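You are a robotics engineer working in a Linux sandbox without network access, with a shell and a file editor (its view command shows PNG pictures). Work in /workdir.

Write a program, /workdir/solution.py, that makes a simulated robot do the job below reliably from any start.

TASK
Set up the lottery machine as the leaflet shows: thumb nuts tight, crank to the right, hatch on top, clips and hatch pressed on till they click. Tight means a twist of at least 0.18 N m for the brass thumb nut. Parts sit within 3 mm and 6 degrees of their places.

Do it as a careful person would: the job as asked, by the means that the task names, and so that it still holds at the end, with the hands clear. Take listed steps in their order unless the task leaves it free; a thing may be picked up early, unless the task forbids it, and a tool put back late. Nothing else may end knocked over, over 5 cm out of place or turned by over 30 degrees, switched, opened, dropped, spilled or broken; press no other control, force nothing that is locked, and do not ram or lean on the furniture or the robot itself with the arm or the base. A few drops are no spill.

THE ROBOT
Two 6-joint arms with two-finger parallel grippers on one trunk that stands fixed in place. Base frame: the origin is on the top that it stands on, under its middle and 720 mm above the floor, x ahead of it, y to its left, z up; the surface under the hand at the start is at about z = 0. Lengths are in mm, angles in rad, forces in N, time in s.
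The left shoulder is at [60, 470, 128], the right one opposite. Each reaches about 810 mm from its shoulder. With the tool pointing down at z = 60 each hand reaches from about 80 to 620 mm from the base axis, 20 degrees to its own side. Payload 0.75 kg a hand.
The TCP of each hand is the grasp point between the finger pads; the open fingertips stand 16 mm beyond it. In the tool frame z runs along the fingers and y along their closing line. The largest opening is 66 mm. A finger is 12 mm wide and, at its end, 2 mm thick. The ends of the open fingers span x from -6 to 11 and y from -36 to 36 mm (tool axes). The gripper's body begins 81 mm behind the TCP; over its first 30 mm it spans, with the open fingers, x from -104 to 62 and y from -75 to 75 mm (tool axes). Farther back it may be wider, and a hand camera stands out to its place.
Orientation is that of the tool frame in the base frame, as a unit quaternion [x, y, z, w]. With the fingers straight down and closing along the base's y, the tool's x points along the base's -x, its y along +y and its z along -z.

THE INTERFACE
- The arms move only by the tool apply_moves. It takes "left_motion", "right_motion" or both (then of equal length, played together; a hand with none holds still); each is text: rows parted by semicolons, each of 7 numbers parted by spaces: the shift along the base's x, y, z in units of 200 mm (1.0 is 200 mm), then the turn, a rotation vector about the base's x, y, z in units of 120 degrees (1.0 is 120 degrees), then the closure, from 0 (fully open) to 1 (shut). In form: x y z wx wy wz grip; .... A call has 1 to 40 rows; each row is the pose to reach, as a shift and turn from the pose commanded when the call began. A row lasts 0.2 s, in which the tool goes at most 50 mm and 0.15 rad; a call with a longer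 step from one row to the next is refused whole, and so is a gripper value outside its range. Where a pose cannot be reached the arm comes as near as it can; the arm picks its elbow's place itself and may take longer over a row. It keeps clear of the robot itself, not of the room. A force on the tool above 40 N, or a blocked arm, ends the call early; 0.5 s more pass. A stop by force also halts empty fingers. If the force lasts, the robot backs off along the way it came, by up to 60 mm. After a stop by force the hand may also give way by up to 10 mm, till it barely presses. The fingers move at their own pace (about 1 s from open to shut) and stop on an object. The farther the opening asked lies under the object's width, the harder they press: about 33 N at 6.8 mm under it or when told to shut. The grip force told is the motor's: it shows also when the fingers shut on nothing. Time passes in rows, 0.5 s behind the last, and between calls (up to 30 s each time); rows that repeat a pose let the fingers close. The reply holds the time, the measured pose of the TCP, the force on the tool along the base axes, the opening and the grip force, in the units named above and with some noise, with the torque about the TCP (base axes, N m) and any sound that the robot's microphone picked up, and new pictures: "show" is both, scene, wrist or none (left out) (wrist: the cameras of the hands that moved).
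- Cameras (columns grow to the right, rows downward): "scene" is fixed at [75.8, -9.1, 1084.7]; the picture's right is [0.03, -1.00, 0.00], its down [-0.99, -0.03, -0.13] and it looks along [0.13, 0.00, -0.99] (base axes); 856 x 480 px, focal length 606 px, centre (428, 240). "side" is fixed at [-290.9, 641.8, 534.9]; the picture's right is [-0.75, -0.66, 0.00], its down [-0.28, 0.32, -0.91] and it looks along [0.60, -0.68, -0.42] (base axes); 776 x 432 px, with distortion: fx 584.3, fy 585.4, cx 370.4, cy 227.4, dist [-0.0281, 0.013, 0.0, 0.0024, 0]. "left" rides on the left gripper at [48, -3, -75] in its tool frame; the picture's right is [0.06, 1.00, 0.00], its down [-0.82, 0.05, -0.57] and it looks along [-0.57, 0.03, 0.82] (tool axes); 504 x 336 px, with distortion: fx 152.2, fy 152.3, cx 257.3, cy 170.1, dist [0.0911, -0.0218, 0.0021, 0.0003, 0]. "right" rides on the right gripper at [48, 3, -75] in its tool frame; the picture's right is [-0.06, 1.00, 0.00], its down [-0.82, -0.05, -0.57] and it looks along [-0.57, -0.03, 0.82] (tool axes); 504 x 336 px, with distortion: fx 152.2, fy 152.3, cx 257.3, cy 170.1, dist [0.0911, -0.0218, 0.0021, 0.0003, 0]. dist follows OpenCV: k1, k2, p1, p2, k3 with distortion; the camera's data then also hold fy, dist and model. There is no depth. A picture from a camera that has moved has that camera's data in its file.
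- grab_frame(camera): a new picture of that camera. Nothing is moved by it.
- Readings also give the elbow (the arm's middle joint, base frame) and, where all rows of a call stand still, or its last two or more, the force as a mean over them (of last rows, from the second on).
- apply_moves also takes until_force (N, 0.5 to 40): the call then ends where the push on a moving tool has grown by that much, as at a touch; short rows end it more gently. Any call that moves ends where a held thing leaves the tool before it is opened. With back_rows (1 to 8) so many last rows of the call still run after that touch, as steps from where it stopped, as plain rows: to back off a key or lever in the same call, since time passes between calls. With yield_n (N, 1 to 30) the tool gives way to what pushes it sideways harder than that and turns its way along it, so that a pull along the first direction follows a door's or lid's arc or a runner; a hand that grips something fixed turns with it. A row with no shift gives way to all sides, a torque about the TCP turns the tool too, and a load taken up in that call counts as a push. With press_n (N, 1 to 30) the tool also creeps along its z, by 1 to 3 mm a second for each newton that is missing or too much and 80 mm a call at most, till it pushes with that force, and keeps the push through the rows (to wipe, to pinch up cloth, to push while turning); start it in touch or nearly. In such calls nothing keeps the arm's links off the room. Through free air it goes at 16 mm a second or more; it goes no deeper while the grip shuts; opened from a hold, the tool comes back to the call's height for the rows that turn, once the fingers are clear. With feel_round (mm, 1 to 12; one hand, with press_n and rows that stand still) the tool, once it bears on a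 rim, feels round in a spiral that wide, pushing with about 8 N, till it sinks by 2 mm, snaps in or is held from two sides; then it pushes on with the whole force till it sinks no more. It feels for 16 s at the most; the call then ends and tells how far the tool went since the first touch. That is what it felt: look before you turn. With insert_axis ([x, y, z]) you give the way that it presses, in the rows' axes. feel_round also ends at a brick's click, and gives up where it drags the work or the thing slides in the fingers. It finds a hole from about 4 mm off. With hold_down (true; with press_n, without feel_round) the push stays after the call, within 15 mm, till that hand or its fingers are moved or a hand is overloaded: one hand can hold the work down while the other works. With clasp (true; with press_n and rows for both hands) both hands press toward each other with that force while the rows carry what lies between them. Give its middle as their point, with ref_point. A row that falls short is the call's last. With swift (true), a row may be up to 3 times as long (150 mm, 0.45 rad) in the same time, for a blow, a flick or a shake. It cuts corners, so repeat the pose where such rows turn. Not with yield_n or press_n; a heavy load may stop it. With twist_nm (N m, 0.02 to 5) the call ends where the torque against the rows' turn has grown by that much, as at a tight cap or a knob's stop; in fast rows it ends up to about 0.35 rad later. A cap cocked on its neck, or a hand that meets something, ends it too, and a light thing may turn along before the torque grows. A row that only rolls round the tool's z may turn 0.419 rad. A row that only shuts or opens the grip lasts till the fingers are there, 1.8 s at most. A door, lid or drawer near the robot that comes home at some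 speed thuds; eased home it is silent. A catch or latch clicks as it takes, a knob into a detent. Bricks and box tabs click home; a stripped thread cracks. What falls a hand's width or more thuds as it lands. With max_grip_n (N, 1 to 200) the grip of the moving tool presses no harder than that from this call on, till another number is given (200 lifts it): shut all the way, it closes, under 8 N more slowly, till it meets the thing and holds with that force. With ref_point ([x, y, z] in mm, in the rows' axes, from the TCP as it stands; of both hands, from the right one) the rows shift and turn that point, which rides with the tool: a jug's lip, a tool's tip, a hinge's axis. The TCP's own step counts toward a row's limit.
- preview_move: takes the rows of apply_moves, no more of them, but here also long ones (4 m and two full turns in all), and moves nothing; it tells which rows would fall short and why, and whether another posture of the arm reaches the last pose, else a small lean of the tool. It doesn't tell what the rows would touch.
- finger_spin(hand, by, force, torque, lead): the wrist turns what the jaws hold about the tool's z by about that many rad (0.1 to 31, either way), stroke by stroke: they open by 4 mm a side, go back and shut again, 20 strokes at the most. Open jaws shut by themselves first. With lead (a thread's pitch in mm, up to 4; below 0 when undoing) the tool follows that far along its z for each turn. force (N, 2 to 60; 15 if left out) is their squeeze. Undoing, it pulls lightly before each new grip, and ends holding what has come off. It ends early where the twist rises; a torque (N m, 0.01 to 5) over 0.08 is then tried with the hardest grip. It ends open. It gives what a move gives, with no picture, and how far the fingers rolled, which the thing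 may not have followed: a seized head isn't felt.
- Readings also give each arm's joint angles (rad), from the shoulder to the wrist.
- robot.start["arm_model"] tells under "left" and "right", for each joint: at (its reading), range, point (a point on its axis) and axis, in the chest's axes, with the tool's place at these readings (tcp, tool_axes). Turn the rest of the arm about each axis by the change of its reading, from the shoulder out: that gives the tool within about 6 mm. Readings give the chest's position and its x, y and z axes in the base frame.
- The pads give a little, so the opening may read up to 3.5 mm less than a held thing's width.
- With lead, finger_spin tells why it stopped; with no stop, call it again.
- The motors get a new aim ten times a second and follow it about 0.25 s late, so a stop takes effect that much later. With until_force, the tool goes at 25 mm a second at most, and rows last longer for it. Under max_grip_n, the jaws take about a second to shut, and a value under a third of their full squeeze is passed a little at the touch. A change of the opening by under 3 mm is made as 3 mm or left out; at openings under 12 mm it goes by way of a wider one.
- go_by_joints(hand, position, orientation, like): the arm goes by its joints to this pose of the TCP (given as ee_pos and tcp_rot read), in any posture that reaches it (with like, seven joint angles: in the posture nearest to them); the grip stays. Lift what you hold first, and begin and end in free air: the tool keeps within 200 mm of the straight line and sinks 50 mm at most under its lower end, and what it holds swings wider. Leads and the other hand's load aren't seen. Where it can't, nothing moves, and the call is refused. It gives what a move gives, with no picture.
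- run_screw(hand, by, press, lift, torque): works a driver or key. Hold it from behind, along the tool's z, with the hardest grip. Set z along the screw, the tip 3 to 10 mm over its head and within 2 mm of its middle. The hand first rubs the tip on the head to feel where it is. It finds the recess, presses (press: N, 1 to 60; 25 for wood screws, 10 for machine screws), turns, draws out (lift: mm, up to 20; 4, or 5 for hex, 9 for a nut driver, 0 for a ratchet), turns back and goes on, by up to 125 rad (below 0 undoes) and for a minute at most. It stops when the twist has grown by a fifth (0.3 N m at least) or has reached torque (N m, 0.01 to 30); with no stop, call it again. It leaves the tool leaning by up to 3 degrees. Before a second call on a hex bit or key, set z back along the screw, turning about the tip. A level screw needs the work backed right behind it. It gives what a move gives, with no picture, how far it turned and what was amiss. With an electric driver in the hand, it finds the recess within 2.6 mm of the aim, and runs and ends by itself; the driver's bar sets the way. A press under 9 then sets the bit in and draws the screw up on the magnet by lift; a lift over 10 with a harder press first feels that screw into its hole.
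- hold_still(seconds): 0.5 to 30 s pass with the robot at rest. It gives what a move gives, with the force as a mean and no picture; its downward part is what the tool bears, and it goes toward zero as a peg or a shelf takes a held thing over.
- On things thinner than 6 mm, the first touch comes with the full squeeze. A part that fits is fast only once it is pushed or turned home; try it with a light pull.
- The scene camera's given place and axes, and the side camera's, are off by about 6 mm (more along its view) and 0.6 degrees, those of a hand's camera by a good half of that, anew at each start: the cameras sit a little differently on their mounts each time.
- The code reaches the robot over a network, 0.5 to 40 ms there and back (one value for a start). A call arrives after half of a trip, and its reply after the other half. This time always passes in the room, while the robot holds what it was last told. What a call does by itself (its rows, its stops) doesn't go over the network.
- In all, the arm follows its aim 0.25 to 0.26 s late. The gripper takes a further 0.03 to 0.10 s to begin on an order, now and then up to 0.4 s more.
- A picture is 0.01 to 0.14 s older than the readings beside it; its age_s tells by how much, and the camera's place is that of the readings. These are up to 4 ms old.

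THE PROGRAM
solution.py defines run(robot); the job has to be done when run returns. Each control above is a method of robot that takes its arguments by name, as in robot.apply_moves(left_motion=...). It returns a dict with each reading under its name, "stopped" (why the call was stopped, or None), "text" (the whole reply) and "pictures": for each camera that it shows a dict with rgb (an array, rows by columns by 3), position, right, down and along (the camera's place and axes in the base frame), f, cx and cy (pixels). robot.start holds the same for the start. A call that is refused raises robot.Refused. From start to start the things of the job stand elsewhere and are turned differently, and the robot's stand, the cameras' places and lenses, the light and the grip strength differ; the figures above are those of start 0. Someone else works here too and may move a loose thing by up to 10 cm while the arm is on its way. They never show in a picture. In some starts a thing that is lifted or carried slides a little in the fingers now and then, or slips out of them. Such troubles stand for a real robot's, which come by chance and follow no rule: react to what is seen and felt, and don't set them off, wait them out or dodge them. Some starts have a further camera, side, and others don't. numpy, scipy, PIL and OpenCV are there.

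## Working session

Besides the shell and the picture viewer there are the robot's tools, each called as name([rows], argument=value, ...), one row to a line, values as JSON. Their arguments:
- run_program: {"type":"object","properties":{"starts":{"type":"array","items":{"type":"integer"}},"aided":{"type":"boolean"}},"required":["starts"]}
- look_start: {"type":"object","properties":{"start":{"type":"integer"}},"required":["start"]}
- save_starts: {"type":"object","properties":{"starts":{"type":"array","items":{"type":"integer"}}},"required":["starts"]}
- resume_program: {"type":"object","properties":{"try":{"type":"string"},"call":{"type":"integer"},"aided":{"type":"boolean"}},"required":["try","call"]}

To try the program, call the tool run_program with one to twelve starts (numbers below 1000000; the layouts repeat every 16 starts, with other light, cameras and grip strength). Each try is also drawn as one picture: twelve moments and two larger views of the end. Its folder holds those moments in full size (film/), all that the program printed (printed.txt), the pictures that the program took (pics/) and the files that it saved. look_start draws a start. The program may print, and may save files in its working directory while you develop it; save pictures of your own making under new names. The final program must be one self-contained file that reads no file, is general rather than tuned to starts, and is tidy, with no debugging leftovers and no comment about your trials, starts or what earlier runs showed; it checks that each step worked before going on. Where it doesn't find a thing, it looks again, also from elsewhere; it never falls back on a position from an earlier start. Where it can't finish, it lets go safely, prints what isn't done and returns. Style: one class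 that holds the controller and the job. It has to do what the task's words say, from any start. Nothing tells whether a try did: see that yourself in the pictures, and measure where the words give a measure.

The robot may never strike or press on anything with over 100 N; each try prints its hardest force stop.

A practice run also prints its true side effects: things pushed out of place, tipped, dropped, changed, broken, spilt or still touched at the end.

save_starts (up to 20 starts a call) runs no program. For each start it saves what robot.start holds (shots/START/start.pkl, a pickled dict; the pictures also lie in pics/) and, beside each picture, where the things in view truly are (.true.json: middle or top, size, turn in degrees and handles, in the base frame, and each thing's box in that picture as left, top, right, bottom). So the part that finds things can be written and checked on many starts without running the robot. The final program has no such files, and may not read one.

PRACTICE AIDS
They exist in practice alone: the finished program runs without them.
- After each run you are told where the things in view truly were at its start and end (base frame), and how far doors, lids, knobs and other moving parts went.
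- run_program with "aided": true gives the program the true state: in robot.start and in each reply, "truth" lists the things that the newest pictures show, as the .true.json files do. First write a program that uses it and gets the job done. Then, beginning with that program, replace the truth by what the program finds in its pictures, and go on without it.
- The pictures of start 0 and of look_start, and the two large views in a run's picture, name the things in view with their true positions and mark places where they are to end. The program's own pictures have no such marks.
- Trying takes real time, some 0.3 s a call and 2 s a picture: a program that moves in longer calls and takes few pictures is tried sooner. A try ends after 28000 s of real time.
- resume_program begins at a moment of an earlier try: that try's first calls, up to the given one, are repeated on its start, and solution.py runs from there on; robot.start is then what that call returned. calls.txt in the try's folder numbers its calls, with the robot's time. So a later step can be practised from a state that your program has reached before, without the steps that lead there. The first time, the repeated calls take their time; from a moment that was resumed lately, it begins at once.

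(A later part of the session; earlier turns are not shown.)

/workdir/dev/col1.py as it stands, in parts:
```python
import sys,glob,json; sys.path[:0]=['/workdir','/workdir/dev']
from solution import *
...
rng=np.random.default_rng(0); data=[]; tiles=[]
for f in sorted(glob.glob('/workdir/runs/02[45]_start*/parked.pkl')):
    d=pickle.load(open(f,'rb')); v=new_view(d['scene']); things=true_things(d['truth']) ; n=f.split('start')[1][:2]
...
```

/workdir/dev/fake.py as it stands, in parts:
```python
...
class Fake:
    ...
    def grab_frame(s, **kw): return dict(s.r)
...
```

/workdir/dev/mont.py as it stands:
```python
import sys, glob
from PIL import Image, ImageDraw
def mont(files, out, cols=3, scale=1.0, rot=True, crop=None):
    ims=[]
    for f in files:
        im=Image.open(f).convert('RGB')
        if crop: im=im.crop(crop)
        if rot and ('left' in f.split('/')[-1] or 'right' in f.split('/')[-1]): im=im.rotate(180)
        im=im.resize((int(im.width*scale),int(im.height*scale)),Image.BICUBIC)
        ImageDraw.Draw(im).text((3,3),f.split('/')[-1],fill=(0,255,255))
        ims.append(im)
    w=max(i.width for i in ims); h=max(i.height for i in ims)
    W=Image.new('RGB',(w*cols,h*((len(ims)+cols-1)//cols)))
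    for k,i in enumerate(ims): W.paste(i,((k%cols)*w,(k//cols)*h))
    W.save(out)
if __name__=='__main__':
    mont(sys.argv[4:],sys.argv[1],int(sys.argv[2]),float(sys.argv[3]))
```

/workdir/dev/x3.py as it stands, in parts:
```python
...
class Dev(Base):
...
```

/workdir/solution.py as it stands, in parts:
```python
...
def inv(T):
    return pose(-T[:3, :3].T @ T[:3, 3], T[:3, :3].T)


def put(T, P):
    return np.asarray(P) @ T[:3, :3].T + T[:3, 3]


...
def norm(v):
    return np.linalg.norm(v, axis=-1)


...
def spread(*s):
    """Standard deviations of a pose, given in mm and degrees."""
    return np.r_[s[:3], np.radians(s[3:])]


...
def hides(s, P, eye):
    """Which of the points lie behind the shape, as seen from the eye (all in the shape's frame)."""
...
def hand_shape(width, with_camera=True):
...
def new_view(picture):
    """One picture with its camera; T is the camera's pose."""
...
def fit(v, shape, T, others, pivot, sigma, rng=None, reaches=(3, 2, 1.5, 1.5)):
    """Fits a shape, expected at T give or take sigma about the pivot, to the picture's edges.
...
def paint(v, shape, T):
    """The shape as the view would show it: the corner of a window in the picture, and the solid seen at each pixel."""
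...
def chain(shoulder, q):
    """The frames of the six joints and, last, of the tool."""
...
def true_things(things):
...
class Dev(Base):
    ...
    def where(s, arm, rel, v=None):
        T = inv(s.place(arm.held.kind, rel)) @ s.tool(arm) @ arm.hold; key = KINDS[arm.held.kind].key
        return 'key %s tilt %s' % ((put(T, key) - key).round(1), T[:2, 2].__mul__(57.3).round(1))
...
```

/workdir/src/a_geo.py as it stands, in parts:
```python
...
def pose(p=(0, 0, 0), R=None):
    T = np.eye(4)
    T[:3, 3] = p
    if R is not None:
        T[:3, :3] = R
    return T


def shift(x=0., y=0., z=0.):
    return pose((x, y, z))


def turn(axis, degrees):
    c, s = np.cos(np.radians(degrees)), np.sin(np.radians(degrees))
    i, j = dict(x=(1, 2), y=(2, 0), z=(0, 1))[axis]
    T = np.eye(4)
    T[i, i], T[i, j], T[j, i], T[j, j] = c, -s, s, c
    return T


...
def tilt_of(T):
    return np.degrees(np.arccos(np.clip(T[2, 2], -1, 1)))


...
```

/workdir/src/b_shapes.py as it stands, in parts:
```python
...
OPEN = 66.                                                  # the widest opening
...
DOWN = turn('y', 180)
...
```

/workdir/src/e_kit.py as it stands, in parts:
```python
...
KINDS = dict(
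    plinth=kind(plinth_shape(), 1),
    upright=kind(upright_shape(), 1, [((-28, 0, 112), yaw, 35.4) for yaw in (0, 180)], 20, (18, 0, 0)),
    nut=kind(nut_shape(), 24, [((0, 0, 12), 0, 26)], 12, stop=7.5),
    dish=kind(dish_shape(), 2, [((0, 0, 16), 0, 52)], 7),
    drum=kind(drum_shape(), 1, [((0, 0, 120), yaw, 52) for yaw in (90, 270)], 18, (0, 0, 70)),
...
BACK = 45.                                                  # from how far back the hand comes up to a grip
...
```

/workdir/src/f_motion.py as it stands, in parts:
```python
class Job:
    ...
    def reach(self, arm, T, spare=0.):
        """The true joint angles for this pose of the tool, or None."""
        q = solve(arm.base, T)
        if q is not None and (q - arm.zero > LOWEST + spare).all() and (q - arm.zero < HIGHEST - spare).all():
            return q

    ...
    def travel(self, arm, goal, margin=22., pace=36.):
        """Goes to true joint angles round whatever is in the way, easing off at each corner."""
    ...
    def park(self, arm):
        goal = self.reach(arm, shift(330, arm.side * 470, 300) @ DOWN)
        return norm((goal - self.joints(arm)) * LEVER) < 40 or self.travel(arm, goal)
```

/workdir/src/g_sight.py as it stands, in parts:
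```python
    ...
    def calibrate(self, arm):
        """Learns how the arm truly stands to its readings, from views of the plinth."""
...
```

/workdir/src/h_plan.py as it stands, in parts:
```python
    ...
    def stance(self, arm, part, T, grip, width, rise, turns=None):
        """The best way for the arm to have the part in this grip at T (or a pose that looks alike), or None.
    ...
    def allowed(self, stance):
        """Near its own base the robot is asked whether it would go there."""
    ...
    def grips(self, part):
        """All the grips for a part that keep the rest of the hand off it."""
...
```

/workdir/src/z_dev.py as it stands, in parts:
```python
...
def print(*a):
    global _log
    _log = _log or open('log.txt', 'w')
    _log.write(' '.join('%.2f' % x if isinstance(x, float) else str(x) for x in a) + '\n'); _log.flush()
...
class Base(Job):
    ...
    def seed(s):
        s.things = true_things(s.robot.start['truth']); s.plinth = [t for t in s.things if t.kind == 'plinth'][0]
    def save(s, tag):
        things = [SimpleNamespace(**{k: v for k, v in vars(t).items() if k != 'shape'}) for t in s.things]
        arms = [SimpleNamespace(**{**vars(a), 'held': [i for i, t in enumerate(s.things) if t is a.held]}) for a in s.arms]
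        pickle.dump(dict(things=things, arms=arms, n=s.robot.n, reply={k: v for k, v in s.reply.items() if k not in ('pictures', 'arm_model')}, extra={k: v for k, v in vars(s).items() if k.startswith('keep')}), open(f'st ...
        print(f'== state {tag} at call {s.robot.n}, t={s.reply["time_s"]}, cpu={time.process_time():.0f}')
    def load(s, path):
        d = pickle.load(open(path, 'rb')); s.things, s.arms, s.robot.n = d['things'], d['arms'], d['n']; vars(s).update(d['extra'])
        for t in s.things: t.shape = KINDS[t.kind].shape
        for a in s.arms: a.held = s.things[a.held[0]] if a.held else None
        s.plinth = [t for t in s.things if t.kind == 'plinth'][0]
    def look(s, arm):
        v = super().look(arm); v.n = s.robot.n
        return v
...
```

View /workdir/tmp/m.png

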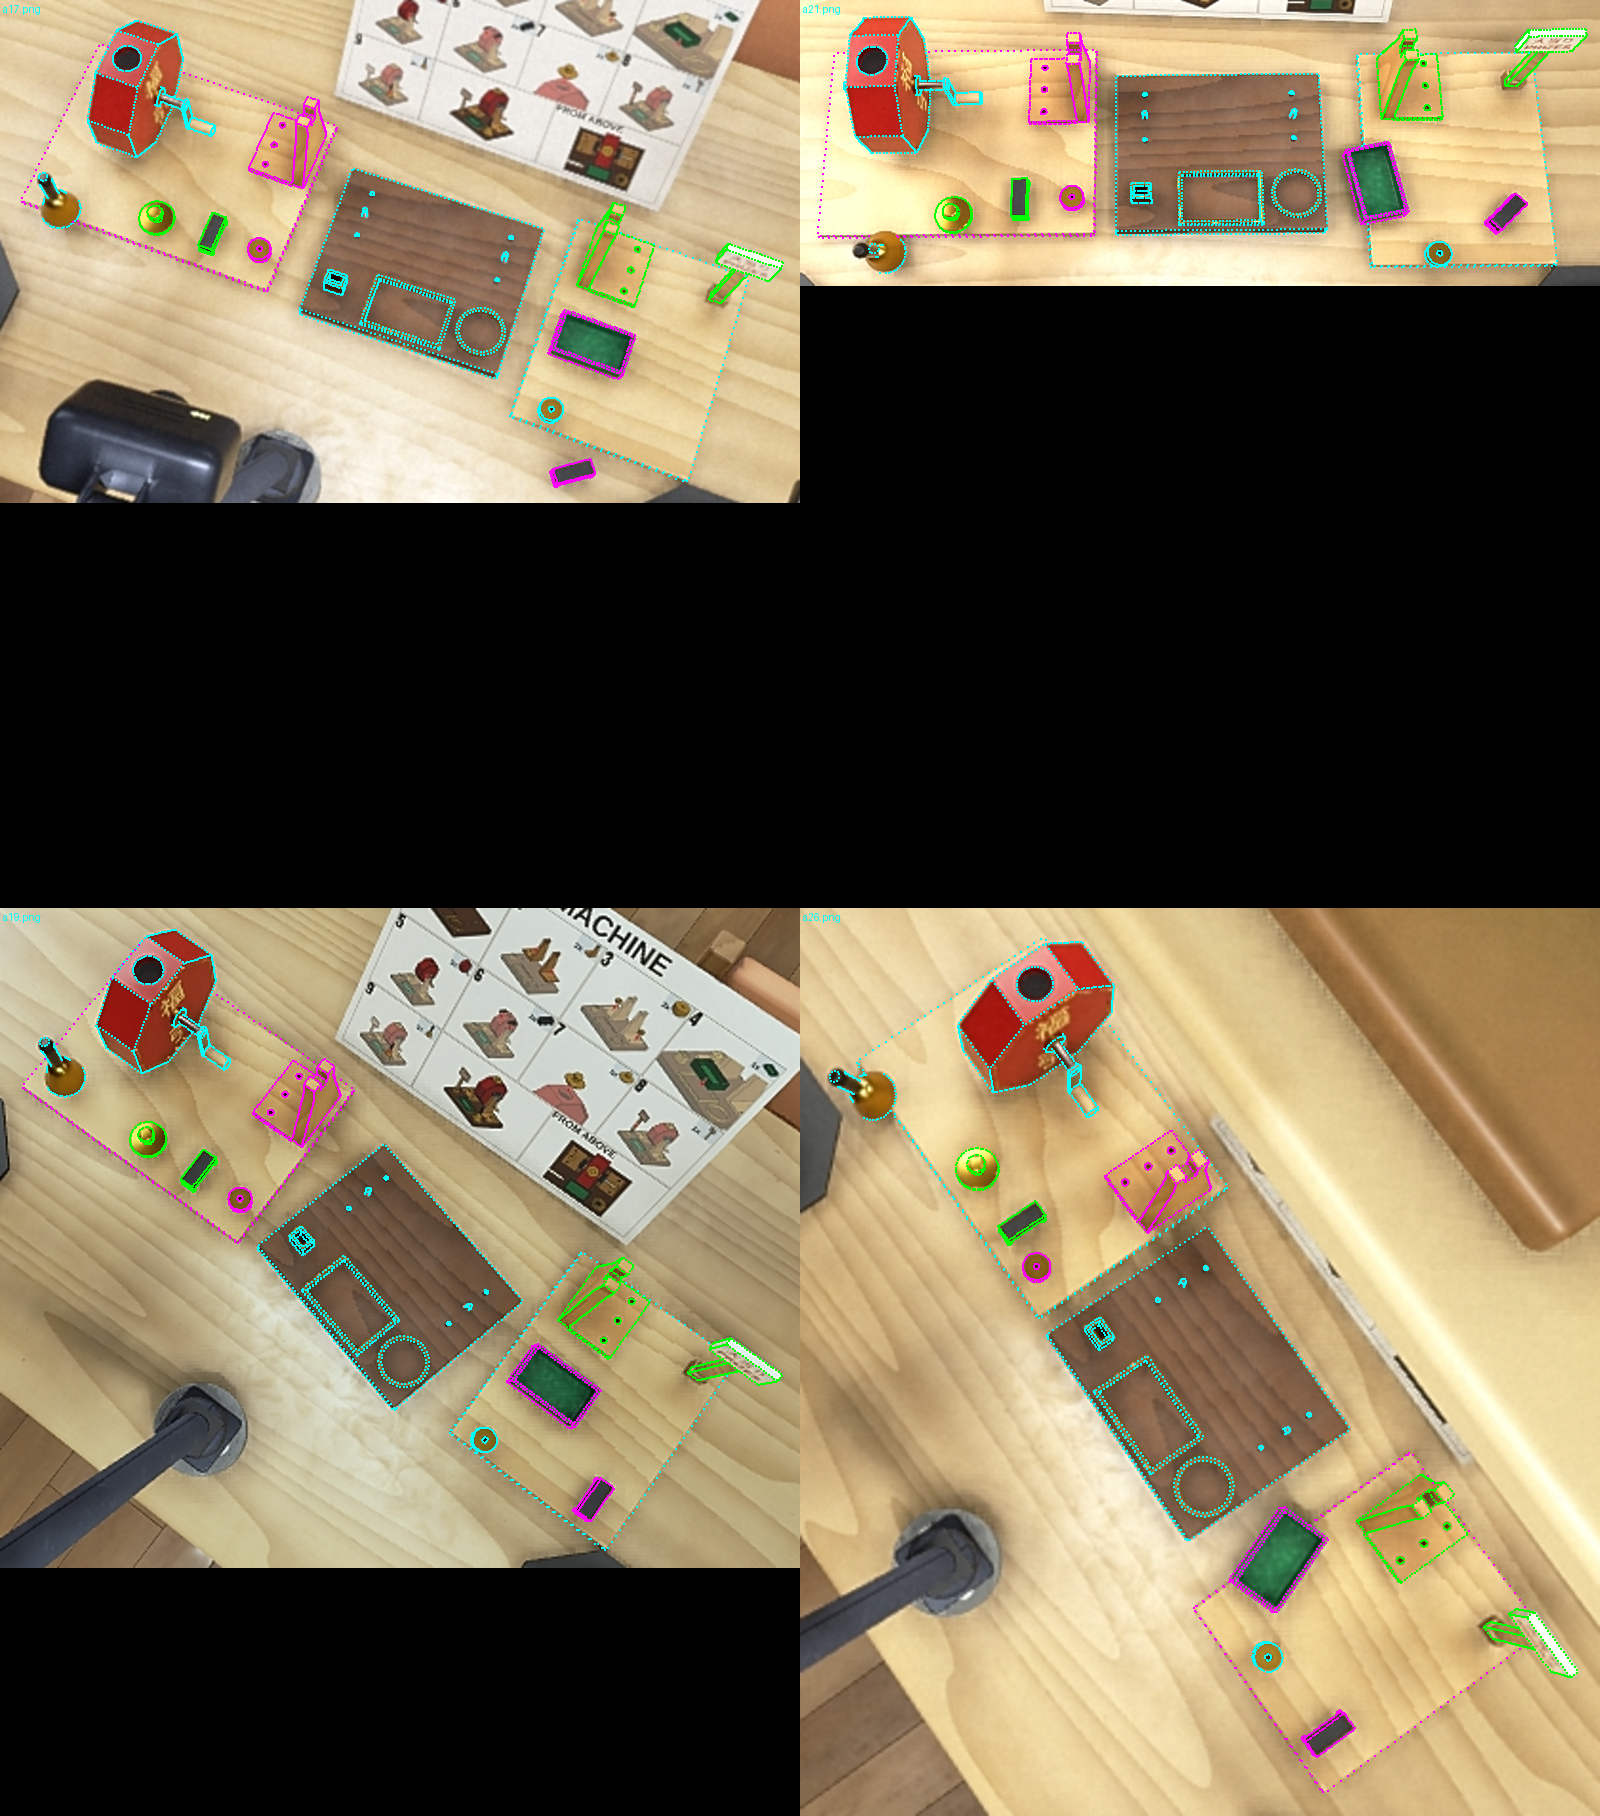

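```bash
cd /workdir; cat > dev/r.py <<'E'
def run(robot):
    s = Dev(robot); s.seed(); views = []
    for a in s.arms: s.park(a)
    r = robot.grab_frame(camera='scene')
    pickle.dump(dict(scene=r['pictures']['scene'], truth=r['truth'], start=robot.start['truth']), open('parked.pkl', 'wb'))
    def keep(arm, tag):
        v = s.look(arm); views.append(dict(tag=tag, picture=s.reply['pictures'][arm.name], T=v.T, tool=v.tool, width=v.width, truth=s.reply['truth']))
    for arm in s.arms:
        print('calibrated', s.calibrate(arm), np.degrees(arm.zero), arm.base - arm.shoulder, s.reply['time_s'])
        for x, y in [(330, 100), (330, 300), (120, 250), (150, 80)]:
            p = np.array([x, y * arm.side, 220.]); az = np.degrees(np.arctan2(*(p - arm.base)[1::-1]))
            q = s.reach(arm, pose(p) @ turn('z', az) @ DOWN)
            if q is not None and s.travel(arm, q): keep(arm, 'lookout')
            else: print('no lookout', p)
        for t in s.things:
            if KINDS[t.kind].grips and (t.T[1, 3] > s.plinth.T[1, 3]) == (arm.side > 0):
                G = s.grips(t); opts = [p for k in s.rng.permutation(len(G)) if (p := s.stance(arm, t, t.T, *G[k], 30)) and p.cost < 3 and tilt_of(p.tool) > 135 and s.allowed(p)][:1] if t.kind == 'x' else None
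                for k in s.rng.permutation(len(G)):
                    p = s.stance(arm, t, t.T, *G[k], 30)
                    if p and p.cost < 3 and tilt_of(p.tool) > 135 and s.allowed(p):
                        arm.width = min(OPEN, p.width + 24)
                        if s.travel(arm, s.reach(arm, p.tool @ shift(z=-BACK))): keep(arm, t.kind)
                        break
        arm.width = OPEN; s.park(arm)
    pickle.dump(views, open('views.pkl', 'wb')); s.save('end')
E
./mk dev/x3.py dev/r.py
```

```text
(no output)
```

run_program(starts=[33,35,38,39,42,46], aided=true)

```text
start 33: the program ran to its end; ended at 267 s after 88 calls; force stops 0; side effects: none; picture: runs/026_start33/film.png
truly, at the start (base frame, mm): lottery plinth middle [292.0, -68.0, 23.0], turned -88.0 degrees; drum upright middle [380.0, 138.0, 71.0], turned 90.0 degrees; drum upright middle [380.0, -278.0, 71.0], turned -90.0 degrees; red lottery drum middle [362.0, 299.0, 78.0], turned -90.0 degrees; green ball dish middle [275.0, -280.0, 19.0], turned -90.0 degrees; prize sign middle [385.0, -400.0, 78.0], turned -90.0 degrees; brass hand bell middle [211.0, 364.0, 55.0], turned 172.0 degrees; brass thumb nut middle [245.0, 120.0, 17.0], turned -90.0 degrees; black axle clip middle [245.0, 180.0, 18.0], turned -90.0 degrees; brass thumb nut middle [184.0, -260.0, 17.0], turned 9.0 degrees; black axle clip middle [127.0, -306.0, 10.0], turned 36.0 degrees; gold drum hatch middle [240.0, 250.0, 22.0], turned -90.0 degrees; lottery machine leaflet middle [567.0, -98.0, 133.0], turned -91.0 degrees; large lottery parts board middle [320.0, 255.0, 4.0], turned -90.0 degrees; small lottery parts board middle [295.0, -325.0, 15.0], turned -90.0 degrees
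truly, at the end (base frame, mm): lottery plinth middle [292.0, -68.0, 23.0], turned -88.0 degrees; drum upright middle [380.0, 138.0, 71.0], turned 90.0 degrees; drum upright middle [357.0, -321.0, 71.0], turned -83.0 degrees; red lottery drum middle [362.0, 299.0, 78.0], turned -90.0 degrees; green ball dish middle [275.0, -280.0, 19.0], turned -90.0 degrees; prize sign middle [385.0, -400.0, 78.0], turned -90.0 degrees; brass hand bell middle [211.0, 364.0, 55.0], turned 172.0 degrees; brass thumb nut middle [245.0, 120.0, 17.0], turned -90.0 degrees; black axle clip middle [245.0, 180.0, 18.0], turned -90.0 degrees; brass thumb nut middle [184.0, -260.0, 17.0], turned 9.0 degrees; black axle clip middle [127.0, -306.0, 10.0], turned 36.0 degrees; gold drum hatch middle [240.0, 250.0, 22.0], turned -90.0 degrees; small lottery parts board middle [295.0, -325.0, 15.0], turned -90.0 degrees; large lottery parts board middle [320.0, 255.0, 4.0], turned -90.0 degrees

start 35: the program ran to its end; ended at 223 s after 81 calls; force stops 0; side effects: none; picture: runs/026_start35/film.png
truly, at the start (base frame, mm): lottery plinth middle [267.0, -60.0, 23.0], turned -103.0 degrees; drum upright middle [367.0, 147.0, 71.0], turned 91.0 degrees; drum upright middle [380.0, -278.0, 71.0], turned -90.0 degrees; red lottery drum middle [347.0, 307.0, 78.0], turned -89.0 degrees; green ball dish middle [275.0, -280.0, 19.0], turned -90.0 degrees; prize sign middle [385.0, -400.0, 78.0], turned -90.0 degrees; brass hand bell middle [228.0, 386.0, 55.0], turned 118.0 degrees; brass thumb nut middle [233.0, 127.0, 17.0], turned -89.0 degrees; black axle clip middle [232.0, 187.0, 18.0], turned -89.0 degrees; brass thumb nut middle [180.0, -253.0, 17.0],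 turned -77.0 degrees; black axle clip middle [200.0, -385.0, 18.0], turned -90.0 degrees; gold drum hatch middle [226.0, 257.0, 22.0], turned -89.0 degrees; lottery machine leaflet middle [558.0, -47.0, 133.0], turned -90.0 degrees; large lottery parts board middle [306.0, 263.0, 4.0], turned -89.0 degrees; small lottery parts board middle [295.0, -325.0, 15.0], turned -90.0 degrees
truly, at the end (base frame, mm): lottery plinth middle [267.0, -60.0, 23.0], turned -103.0 degrees; drum upright middle [367.0, 147.0, 71.0], turned 91.0 degrees; drum upright middle [380.0, -278.0, 71.0], turned -90.0 degrees; red lottery drum middle [347.0, 307.0, 78.0], turned -89.0 degrees; green ball dish middle [275.0, -280.0, 19.0], turned -90.0 degrees; prize sign middle [385.0, -400.0, 78.0], turned -90.0 degrees; brass hand bell middle [228.0, 386.0, 55.0], turned 118.0 degrees; brass thumb nut middle [233.0, 127.0, 17.0], turned -89.0 degrees; black axle clip middle [232.0, 187.0, 18.0], turned -89.0 degrees; brass thumb nut middle [180.0, -253.0, 17.0], turned -77.0 degrees; black axle clip middle [250.0, -392.0, 18.0], turned -90.0 degrees; gold drum hatch middle [226.0, 257.0, 22.0], turned -89.0 degrees; small lottery parts board middle [295.0, -325.0, 15.0], turned -90.0 degrees; large lottery parts board middle [306.0, 263.0, 4.0], turned -89.0 degrees

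start 38: the program ran to its end; ended at 222 s after 83 calls; force stops 0; side effects: none; picture: runs/026_start38/film.png
truly, at the start (base frame, mm): lottery plinth middle [283.0, -159.0, 23.0], turned -95.0 degrees; drum upright middle [380.0, 38.0, 71.0], turned 90.0 degrees; drum upright middle [380.0, -378.0, 71.0], turned -90.0 degrees; red lottery drum middle [362.0, 199.0, 78.0], turned -90.0 degrees; green ball dish middle [277.0, -399.0, 19.0], turned 119.0 degrees; prize sign middle [385.0, -500.0, 78.0], turned -90.0 degrees; brass hand bell middle [147.0, 261.0, 47.0], turned 125.0 degrees; brass thumb nut middle [245.0, 20.0, 17.0], turned -90.0 degrees; black axle clip middle [245.0, 80.0, 18.0], turned -90.0 degrees; brass thumb nut middle [195.0, -395.0, 17.0], turned -90.0 degrees; black axle clip middle [226.0, -496.0, 18.0], turned 79.0 degrees; gold drum hatch middle [227.0, 130.0, 22.0], turned 91.0 degrees; large lottery parts board middle [320.0, 155.0, 4.0], turned -90.0 degrees; lottery machine leaflet middle [573.0, -235.0, 133.0], turned -90.0 degrees; small lottery parts board middle [295.0, -425.0, 15.0], turned -90.0 degrees
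truly, at the end (base frame, mm): lottery plinth middle [283.0, -159.0, 23.0], turned -95.0 degrees; drum upright middle [380.0, 38.0, 71.0], turned 90.0 degrees; drum upright middle [380.0, -378.0, 71.0], turned -90.0 degrees; red lottery drum middle [362.0, 199.0, 78.0], turned -90.0 degrees; green ball dish middle [277.0, -399.0, 19.0], turned 119.0 degrees; prize sign middle [385.0, -500.0, 78.0], turned -90.0 degrees; brass hand bell middle [147.0, 261.0, 47.0], turned 125.0 degrees; brass thumb nut middle [245.0, 20.0, 17.0], turned -90.0 degrees; black axle clip middle [245.0, 80.0, 18.0], turned -90.0 degrees; brass thumb nut middle [195.0, -395.0, 17.0], turned -90.0 degrees; black axle clip middle [226.0, -496.0, 18.0], turned 79.0 degrees; gold drum hatch middle [227.0, 130.0, 22.0], turned 91.0 degrees; small lottery parts board middle [295.0, -425.0, 15.0], turned -90.0 degrees; lottery machine leaflet middle [573.0, -235.0, 133.0], turned -90.0 degrees; large lottery parts board middle [320.0, 155.0, 4.0], turned -90.0 degrees

start 39: the program ran to its end; ended at 220 s after 80 calls; force stops 0; side effects: none; picture: runs/026_start39/film.png
truly, at the start (base frame, mm): lottery plinth middle [271.0, 43.0, 23.0], turned -96.0 degrees; drum upright middle [380.0, 238.0, 71.0], turned 90.0 degrees; drum upright middle [380.0, -178.0, 71.0], turned -90.0 degrees; red lottery drum middle [362.0, 399.0, 78.0], turned -90.0 degrees; green ball dish middle [275.0, -180.0, 19.0], turned -90.0 degrees; prize sign middle [385.0, -300.0, 78.0], turned -90.0 degrees; brass hand bell middle [43.0, 311.0, 47.0], turned -75.0 degrees; brass thumb nut middle [245.0, 220.0, 17.0], turned -90.0 degrees; black axle clip middle [245.0, 280.0, 18.0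], turned -90.0 degrees; brass thumb nut middle [195.0, -195.0, 17.0], turned -90.0 degrees; black axle clip middle [124.0, -212.0, 10.0], turned -73.0 degrees; gold drum hatch middle [240.0, 350.0, 22.0], turned -90.0 degrees; large lottery parts board middle [320.0, 355.0, 4.0], turned -90.0 degrees; small lottery parts board middle [295.0, -225.0, 15.0], turned -90.0 degrees; lottery machine leaflet middle [555.0, 50.0, 133.0], turned -90.0 degrees
truly, at the end (base frame, mm): lottery plinth middle [271.0, 43.0, 23.0], turned -96.0 degrees; drum upright middle [380.0, 238.0, 71.0], turned 90.0 degrees; drum upright middle [380.0, -178.0, 71.0], turned -90.0 degrees; red lottery drum middle [362.0, 399.0, 78.0], turned -90.0 degrees; green ball dish middle [275.0, -180.0, 19.0], turned -90.0 degrees; prize sign middle [385.0, -300.0, 78.0], turned -90.0 degrees; brass hand bell middle [43.0, 311.0, 47.0], turned -75.0 degrees; brass thumb nut middle [245.0, 220.0, 17.0], turned -90.0 degrees; black axle clip middle [245.0, 280.0, 18.0], turned -90.0 degrees; brass thumb nut middle [195.0, -195.0, 17.0], turned -90.0 degrees; black axle clip middle [124.0, -212.0, 10.0], turned -73.0 degrees; gold drum hatch middle [240.0, 350.0, 22.0], turned -90.0 degrees; large lottery parts board middle [320.0, 355.0, 4.0], turned -90.0 degrees; small lottery parts board middle [295.0, -225.0, 15.0], turned -90.0 degrees

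start 42: the program ran to its end; ended at 246 s after 85 calls; force stops 0; side effects: none; picture: runs/026_start42/film.png
truly, at the start (base frame, mm): lottery plinth middle [294.0, 4.0, 23.0], turned -91.0 degrees; drum upright middle [380.0, 188.0, 71.0], turned 90.0 degrees; drum upright middle [380.0, -228.0, 71.0], turned -90.0 degrees; red lottery drum middle [362.0, 349.0, 78.0], turned -90.0 degrees; green ball dish middle [257.0, -178.0, 19.0], turned -161.0 degrees; prize sign middle [385.0, -350.0, 78.0], turned -90.0 degrees; brass hand bell middle [186.0, 425.0, 51.0], turned -128.0 degrees; brass thumb nut middle [231.0, 185.0, 17.0], turned -52.0 degrees; black axle clip middle [245.0, 230.0, 18.0], turned -90.0 degrees; brass thumb nut middle [195.0, -245.0, 17.0], turned -90.0 degrees; black axle clip middle [200.0, -335.0, 18.0], turned -90.0 degrees; gold drum hatch middle [240.0, 300.0, 22.0], turned -90.0 degrees; large lottery parts board middle [320.0, 305.0, 4.0], turned -90.0 degrees; small lottery parts board middle [295.0, -275.0, 15.0], turned -90.0 degrees; lottery machine leaflet middle [555.0, 0.0, 133.0], turned -90.0 degrees
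truly, at the end (base frame, mm): lottery plinth middle [294.0, 4.0, 23.0], turned -91.0 degrees; drum upright middle [380.0, 188.0, 71.0], turned 90.0 degrees; drum upright middle [380.0, -228.0, 71.0], turned -90.0 degrees; red lottery drum middle [362.0, 349.0, 78.0], turned -90.0 degrees; green ball dish middle [257.0, -178.0, 19.0], turned -161.0 degrees; prize sign middle [385.0, -350.0, 78.0], turned -90.0 degrees; brass hand bell middle [186.0, 425.0, 51.0], turned -128.0 degrees; brass thumb nut middle [231.0, 185.0, 17.0], turned -52.0 degrees; black axle clip middle [245.0, 230.0, 18.0], turned -90.0 degrees; brass thumb nut middle [195.0, -245.0, 17.0], turned -90.0 degrees; black axle clip middle [200.0, -335.0, 18.0], turned -90.0 degrees; gold drum hatch middle [240.0, 300.0, 22.0], turned -90.0 degrees; large lottery parts board middle [320.0, 305.0, 4.0], turned -90.0 degrees; small lottery parts board middle [295.0, -275.0, 15.0], turned -90.0 degrees

start 46: the program ran to its end; ended at 209 s after 77 calls; force stops 0; side effects: none; picture: runs/026_start46/film.png
truly, at the start (base frame, mm): lottery plinth middle [258.0, -105.0, 23.0], turned 179.0 degrees; drum upright middle [380.0, 138.0, 71.0], turned 90.0 degrees; drum upright middle [380.0, -278.0, 71.0], turned -90.0 degrees; red lottery drum middle [362.0, 299.0, 78.0], turned -90.0 degrees; green ball dish middle [275.0, -280.0, 19.0], turned -90.0 degrees; prize sign middle [385.0, -400.0, 78.0], turned -90.0 degrees; brass hand bell middle [236.0, 369.0, 55.0], turned 170.0 degrees; brass thumb nut middle [245.0, 120.0, 17.0], turned -90.0 degrees; black axle clip middle [245.0, 180.0, 18.0], turned -90.0 degrees; brass thumb nut middle [207.0, -298.0, 17.0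], turned 53.0 degrees; black axle clip middle [200.0, -385.0, 18.0], turned -90.0 degrees; gold drum hatch middle [240.0, 250.0, 22.0], turned -90.0 degrees; lottery machine leaflet middle [568.0, -57.0, 133.0], turned -92.0 degrees; large lottery parts board middle [320.0, 255.0, 4.0], turned -90.0 degrees; small lottery parts board middle [295.0, -325.0, 15.0], turned -90.0 degrees
truly, at the end (base frame, mm): lottery plinth middle [258.0, -105.0, 23.0], turned 179.0 degrees; drum upright middle [380.0, 138.0, 71.0], turned 90.0 degrees; drum upright middle [380.0, -278.0, 71.0], turned -90.0 degrees; red lottery drum middle [362.0, 299.0, 78.0], turned -90.0 degrees; green ball dish middle [275.0, -280.0, 19.0], turned -90.0 degrees; prize sign middle [385.0, -400.0, 78.0], turned -90.0 degrees; brass hand bell middle [236.0, 369.0, 55.0], turned 170.0 degrees; brass thumb nut middle [245.0, 120.0, 17.0], turned -90.0 degrees; black axle clip middle [245.0, 180.0, 18.0], turned -90.0 degrees; brass thumb nut middle [207.0, -298.0, 17.0], turned 53.0 degrees; black axle clip middle [200.0, -385.0, 18.0], turned -90.0 degrees; gold drum hatch middle [240.0, 250.0, 22.0], turned -90.0 degrees; small lottery parts board middle [295.0, -325.0, 15.0], turned -90.0 degrees; large lottery parts board middle [320.0, 255.0, 4.0], turned -90.0 degrees
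```

```bash
cd /workdir; for d in runs/026_*; do echo $d; grep -v "in reach" $d/log.txt | cut -c1-150; done
```

```text
runs/026_start33
calibrated True [-0.19 -0.07  0.04  1.17  0.13 -0.02] [-1.56 -2.05  1.3 ] 50.00
calibrated True [-0.18  0.02  0.02  1.3   1.76  1.06] [ 6.72 -1.6  -0.81] 191.70
== state end at call 87, t=266.7, cpu=20
runs/026_start35
calibrated True [-0.25  0.98 -0.73  4.82  0.3   1.01] [-12.23  -8.94  -0.33] 49.70
calibrated True [-0.48  0.1  -0.07  1.95  1.37 -0.8 ] [ 6.06 -2.18 -0.02] 147.90
   call 65 ['right hand would fall short: row 1, 2, 3 (row 1: joint 6 at its end (1 is at the shoulder); short by 87.0 mm and 2.461 rad; another postu
   call 76 ["right hand would fall short: row 3 (row 3: the arm would meet the robot's body; short by 17.0 mm and 0.0 rad; no clear posture reaches th
== state end at call 80, t=222.9, cpu=12
runs/026_start38
calibrated True [-0.13  0.19 -0.07  1.6  -2.79 -1.32] [-14.28  -2.1   -0.72] 44.40
calibrated True [-0.88 -0.19 -0.37  4.73 -0.26 -0.2 ] [ 0.42 -5.59 -1.84] 152.60
   call 73 ["right hand would fall short: row 2, 3 (row 2: the arm would meet the robot's body; short by 12.0 mm and 0.0 rad; no clear posture reaches
   call 74 ["right hand would fall short: row 2, 3 (row 2: the arm would meet the robot's body; short by 6.0 mm and 0.0 rad; no clear posture reaches 
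   call 75 ["right hand would fall short: row 3 (row 3: the arm would meet the robot's body; short by 42.0 mm and 0.017 rad; no clear posture reaches 
   call 76 ["right hand would fall short: row 3 (row 3: the arm would meet the robot's body; short by 47.0 mm and 0.017 rad; no clear posture reaches 
   call 77 ["right hand would fall short: row 2, 3 (row 2: the arm would meet the robot's body; short by 15.0 mm and 0.0 rad; no clear posture reaches
== state end at call 82, t=222.2, cpu=12
runs/026_start39
calibrated True [ 0.87 -0.17  0.11 -2.41  1.57 -2.48] [ 4.98  2.2  -0.14] 41.00
   call 28 ['left hand would fall short: row 1, 2, 3 (row 1: joint 6 at its end (1 is at the shoulder); short by 88.0 mm and 0.611 rad; another postur
calibrated True [ 0.03 -0.04  0.13  0.09 -0.13  0.31] [ 0.56 -0.09  0.77] 154.30
== state end at call 79, t=219.8, cpu=12
runs/026_start42
calibrated True [ 0.69 -0.01 -0.5  -2.94  1.57 -0.42] [ 4.77  3.96 -1.19] 45.00
calibrated True [ 0.69  0.06  0.1  -2.57 -1.79  0.79] [-6.05  2.74 -0.85] 174.30
== state end at call 84, t=245.9, cpu=20
runs/026_start46
calibrated True [-0.69  0.21 -0.2   3.19 -0.13  0.44] [-4.36 -4.29 -1.15] 48.10
calibrated True [ 0.71 -0.08 -0.02 -2.37 -0.71 -4.14] [-3.82  1.71 -1.78] 145.40
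   call 64 ['right hand would fall short: row 1, 2, 3 (row 1: joint 6 at its end (1 is at the shoulder); short by 29.0 mm and 0.82 rad; another postur
== state end at call 76, t=208.6, cpu=12
```

```bash
cd /workdir; python3 - <<'E'
import pickle,numpy as np
for st,name,old in ((33,'upright',(380,-278)),(35,'clip',(200,-385))):
    for v in pickle.load(open(f'runs/026_start{st}/views.pkl','rb')):
        c=[t['centre'] for t in v['truth'] if name in t['name'] and t['centre'][1]<-200]
        if v['tool'][1,3]<0: print(st,v['tag'],v['tool'][:3,3].round(),c)
E
python3 dev/mont.py tmp/m.png 2 0.8 runs/026_start33/pics/0{7,8}?_right.png 2>&1 | tail -1; ls runs/026_start33/pics | tail -16 | grep png
```

```text
33 lookout [ 329. -101.  222.] [[380.0, -278.0, 71.0]]
33 lookout [ 331. -299.  220.] [[380.0, -278.0, 71.0]]
33 lookout [ 120. -250.  219.] [[380.0, -278.0, 71.0]]
33 lookout [150. -83. 220.] [[380.0, -278.0, 71.0]]
33 upright [ 380. -265.  171.] [[357.0, -321.0, 71.0]]
33 dish [ 275. -254.   74.] [[357.0, -321.0, 71.0]]
33 sign [ 383. -366.  174.] [[357.0, -321.0, 71.0]]
33 nut [ 172. -254.   73.] [[357.0, -321.0, 71.0]]
33 clip [ 137. -298.   68.] [[357.0, -321.0, 71.0]]
35 lookout [ 329. -100.  220.] [[200.0, -385.0, 18.0]]
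35 lookout [ 331. -300.  220.] [[200.0, -385.0, 18.0]]
35 lookout [ 120. -249.  220.] [[200.0, -385.0, 18.0]]
35 lookout [148. -82. 219.] [[200.0, -385.0, 18.0]]
35 upright [ 380. -234.  172.] [[200.0, -385.0, 18.0]]
35 dish [ 275. -258.   75.] [[200.0, -385.0, 18.0]]
35 sign [ 385. -431.  180.] [[200.0, -385.0, 18.0]]
35 nut [ 156. -252.   68.] [[200.0, -385.0, 18.0]]
35 clip [ 200. -369.   76.] [[250.0, -392.0, 18.0]]
090_right.png
092_right.png
095_right.png
097_right.png
102_right.png
106_right.png
109_right.png
113_right.png
```

```bash
cd /workdir; cat > dev/data.py <<'E'
import sys,glob,json; sys.path[:0]=['/workdir','/workdir/dev']
from solution import *
from builtins import print
def scene_sets():
    for f in sorted(glob.glob('/workdir/runs/02[45]_start*/parked.pkl')):
        d=pickle.load(open(f,'rb')); a=pickle.load(open(f.replace('parked','aligned'),'rb')); v=new_view(d['scene']); v.T=a['T']; v.hand=None; v.load=[]
        things=[SimpleNamespace(kind=k,shape=KINDS[k].shape,T=T,placed=False) for k,T in a['things'] if k in KINDS and k!='leaflet']+[t for t in true_things(d['start']) if t.kind=='leaflet']
        yield f.split('start')[1][:2],'scene',v,things
def wrist_sets(pat='026'):
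    rng=np.random.default_rng(0)
    for f in sorted(glob.glob(f'/workdir/runs/{pat}_start*/views.pkl')):
        start=true_things(pickle.load(open(f.replace('views','parked'),'rb'))['start'])
        for k,d in enumerate(pickle.load(open(f,'rb'))):
            v=new_view(d['picture']); v.T=d['T']; v.tool=d['tool']; v.hand=(hand_shape(round(d['width']),False),v.tool); v.load=[]
            things=true_things(d['truth'])
            things+=[t for t in start if not any(o.kind==t.kind and norm((o.T-t.T)[:3,3])<110 for o in things)]
            yield f.split('start')[1][:2]+'_%02d'%k,d['tag'],v,things
E
cat > dev/col2.py <<'E'
from data import *
import itertools
out={}
def rays(v):
    g=np.dstack(np.meshgrid(*[np.arange(n,dtype=np.float64) for n in v.size])).reshape(-1,1,2)
    K=np.array([[v.f[0],0,v.c[0]],[0,v.f[1],v.c[1]],[0,0,1]])
    q=cv2.undistortPoints(g,K,v.dist).reshape(-1,2); return np.c_[q,np.ones(len(q))]@v.T[:3,:3].T
names=['table','walnut','brass','beech','red','green','white','black']
rng=np.random.default_rng(0)
for name,tag,v,things in itertools.chain(scene_sets(),wrist_sets()):
    r=rays(v); eye=v.T[:3,3]; G=eye+r*(eye[2]/np.maximum(-r[:,2],1e-3))[:,None]
    area=((G[:,0]>60)&(G[:,0]<450)&(np.abs(G[:,1])<480)&(r[:,2]<0))
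    hand=hides(v.hand[0],put(inv(v.tool),eye+r*300),put(inv(v.tool),eye)) if v.hand else np.zeros(len(r),bool)
    hand=cv2.dilate(hand.reshape(v.size[::-1]).astype(np.uint8),np.ones((9,9)))>0
    lab=np.where(area,0,-1).reshape(v.size[::-1]).astype(np.int16); own=np.full(lab.shape,-1)
    for i,t in sorted(enumerate(things),key=lambda it:-norm(put(it[1].T,it[1].shape.middle)-eye) if it[1].kind!='plinth' else -1e9):
        if 'board' in t.kind or (put(inv(v.T)@t.T,t.shape.corners)[:,2].min()<10): continue
        if v.hand and t.kind!='leaflet':
            f=fit(v,t.shape,t.T,[v.hand],t.T@shift(z=20),spread(3,3,2,*[12 if t.kind=='bell' else .5]*2,1),rng)
            if f.score>.4: t.T=f.T
        c,im=paint(v,t.shape,t.T); ys,xs=np.nonzero(im>=0); k=im[ys,xs]; ys,xs=ys+c[1],xs+c[0]; ok=(xs>=0)&(ys>=0)&(xs<v.size[0])&(ys<v.size[1])
        cols=np.array([names.index(x) if x else -1 for x in t.shape.colours]); lab[ys[ok],xs[ok]]=cols[k[ok]]; own[ys[ok],xs[ok]]=list(KINDS).index(t.kind)
    lab[hand]=-1
    px=v.tone.reshape(-1,3)[area&~hand.ravel()]; lum=px.sum(1); lo,hi=np.percentile(lum,[55,85]); ref=px[(lum>=lo)&(lum<=hi)].mean(0)
    true_ref=np.median(v.tone[lab==0],0) if (lab==0).any() else ref
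    for j,n in enumerate(names):
        m=cv2.erode(np.uint8(lab==j),np.ones((3,3)))>0
        for o in np.unique(own[m]):
            p=v.tone[m&(own==o)]; p=p[rng.permutation(len(p))[:300]]
            if len(p)>10: out.setdefault((n,list(KINDS)[o] if o>=0 else '',tag=='scene'),[]).append((name,ref,true_ref,p))
pickle.dump(out,open('/workdir/tmp/colours.pkl','wb'))
E
cd tmp; time python3 ../dev/col2.py; cat > ../dev/col3.py <<'E'
import pickle,numpy as np
from PIL import Image,ImageDraw
out=pickle.load(open('/workdir/tmp/colours.pkl','rb')); np.set_printoptions(precision=2,suppress=True,linewidth=200)
def feat(p,ref):
    x=np.log((p+10)/(ref+10)); return np.c_[x[:,0]-x[:,1],x[:,1]-x[:,2],np.log((p.max(1)+10)/(ref.max()+10))]
W=Image.new('RGB',(1500,1000),'white'); d=ImageDraw.Draw(W)
col=dict(table=(200,200,200),walnut=(110,60,30),brass=(220,200,0),beech=(255,120,0),red=(255,0,0),green=(0,160,0),white=(0,200,255),black=(0,0,0))
rng=np.random.default_rng(0); pts=[]
for key in sorted(out):
    F=np.vstack([feat(p,ref) for _,ref,tr,p in out[key]]); print('%-30s'%str(key),len(out[key]),*np.percentile(F,[10,50,90],axis=0).T)
    if key[:2] in (('brass','plinth'),('beech','sign'),('white','leaflet')): continue
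    pts+=[(key,f) for f in F[rng.permutation(len(F))[:3000]]]
for i in rng.permutation(len(pts)):
    key,f=pts[i]; y0=0 if key[2] else 500
    for x0,(a,b) in ((0,(f[0]*300+200,330-f[1]*200)),(500,(f[0]*300+200,100-f[2]*170)),(1000,(f[1]*200+170,100-f[2]*170))):
        if 0<a<500 and 0<b<500: d.rectangle([x0+a,y0+b,x0+a+1,y0+b+1],fill=col[key[0]])
W.save('/workdir/tmp/m.png')
for key in (('table','',True),('table','',False)):
    print([(n,r.round(),t.round()) for n,r,t,p in out[key]][::5][:18])
E
python3 ../dev/col3.py | cut -c1-900
```

```text
('beech', 'sign', False)       43 [-0.07  0.1   0.15] [-0.17  0.17  0.26] [-0.47 -0.25  0.1 ]
('beech', 'sign', True)        16 [0.05 0.12 0.16] [-0.07  0.19  0.26] [-0.43 -0.26 -0.08]
('beech', 'upright', False)    103 [0.07 0.15 0.24] [0.1  0.22 0.4 ] [-0.44 -0.14  0.08]
('beech', 'upright', True)     16 [0.09 0.16 0.23] [0.13 0.21 0.38] [-0.35 -0.12  0.01]
('black', 'bell', False)       32 [-0.08  0.08  0.15] [-0.23  0.03  0.24] [-1.63 -1.22 -0.67]
('black', 'bell', True)        16 [-0.04  0.1   0.16] [-0.16  0.15  0.36] [-1.52 -1.05 -0.54]
('black', 'clip', False)       88 [-0.17 -0.1   0.05] [-0.32 -0.25  0.01] [-1.41 -1.   -0.66]
('black', 'clip', True)        16 [-0.12 -0.07  0.06] [-0.27 -0.21  0.02] [-1.22 -1.07 -0.9 ]
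('brass', 'bell', False)       35 [0.09 0.26 0.32] [0.36 0.94 1.22] [-0.72 -0.43 -0.16]
('brass', 'bell', True)        16 [0.21 0.3  0.34] [0.53 1.06 1.28] [-0.64 -0.41 -0.27]
('brass', 'hatch', False)      58 [-0.1   0.11  0.22] [0.18 0.72 0.95] [-0.61 -0.27  0.16]
('brass', 'hatch', True)       16 [-0.    0.17  0.23] [0.5  0.84 1.05] [-0.65 -0.41  0.03]
('brass', 'nut', False)        93 [-0.08  0.12  0.27] [0.4  0.7  0.98] [-0.63 -0.28  0.17]
('brass', 'nut', True)         16 [0.14 0.18 0.22] [0.61 0.78 0.9 ] [-0.59 -0.44 -0.36]
('brass', 'plinth', False)     82 [-0.03  0.16  0.47] [0.16 0.47 0.91] [-1.23 -0.6  -0.07]
('brass', 'plinth', True)      16 [0.04 0.17 0.39] [0.23 0.41 0.72] [-1.21 -0.51 -0.19]
('green', 'dish', False)       60 [-1.04 -0.75 -0.31] [-0.03  0.11  0.27] [-1.32 -0.82 -0.49]
('green', 'dish', True)        16 [-1.   -0.86 -0.44] [0.09 0.14 0.26] [-1.11 -0.77 -0.57]
('red', 'drum', False)         59 [0.28 0.92 1.34] [-0.19  0.09  0.31] [-0.57 -0.29 -0.02]
('red', 'drum', True)          16 [0.35 0.8  1.46] [-0.2   0.07  0.22] [-0.45 -0.25 -0.05]
('table', '', False)           114 [-0.04  0.    0.05] [-0.08 -0.    0.06] [-0.29 -0.02  0.07]
('table', '', True)            16 [-0.07  0.    0.05] [-0.14  0.    0.07] [-0.32 -0.02  0.05]
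('walnut', 'plinth', False)    100 [0.02 0.11 0.22] [-0.18 -0.08  0.15] [-1.04 -0.52 -0.31]
('walnut', 'plinth', True)     16 [0.12 0.15 0.18] [-0.07 -0.03  0.03] [-0.68 -0.53 -0.43]
('white', 'leaflet', False)    64 [-0.13 -0.09  0.12] [-0.25 -0.21 -0.01] [-0.63 -0.04  0.09]
('white', 'leaflet', True)     14 [-0.11 -0.08  0.14] [-0.23 -0.2  -0.03] [-0.62 -0.03  0.04]
('white', 'sign', False)       40 [-0.14 -0.07  0.09] [-0.26 -0.17 -0.11] [-0.17  0.04  0.2 ]
('white', 'sign', True)        16 [-0.13 -0.05  0.04] [-0.25 -0.15 -0.09] [-0.16 -0.01  0.14]
[('16', array([210., 172., 125.], dtype=float32), array([204., 166., 117.], dtype=float32)), ('21', array([247., 221., 169.], dtype=float32), array([242., 211., 156.], dtype=float32)), ('26', array([223., 194., 140.], dtype=float32), array([216., 187., 132.], dtype=float32)), ('31', array([190., 167., 122.], dtype=float32), array([185., 160., 114.], dtype=float32))]
[('33_00', array([177., 151., 113.], dtype=float32), array([171., 145., 110.], dtype=float32)), ('33_05', array([221., 193., 139.], dtype=float32), array([213., 185., 139.], dtype=float32)), ('33_10', array([194., 161., 117.], dtype=float32), array([192., 160., 117.], dtype=float32)), ('33_15', array([220., 184., 131.], dtype=float32), array([205., 172., 126.], dtype=float32)), ('35_01', array([225., 198., 147.], dtype=float32), array([222., 194., 144.], dtype=float32)), ('35_06', array([227., 203., 157.], dtype=float32), array([222., 197., 149.], dtype=float32)), ('35_11', array([209., 179., 130.], dtype=float32), array([208., 178., 129.], dtype=float32)), ('35_16', array([207., 178., 129.], dtype=float32), array([202., 172., 124.], dtype=float32)), ('38_02', array([223., 199., 155.], dtype=float32), array([217., 192., 147.], dtype=float32)), ('38_07', array([189.,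 166., 128.], dtype=fl
real	1m14.025s
user	1m22.612s
sys	0m5.728s
```

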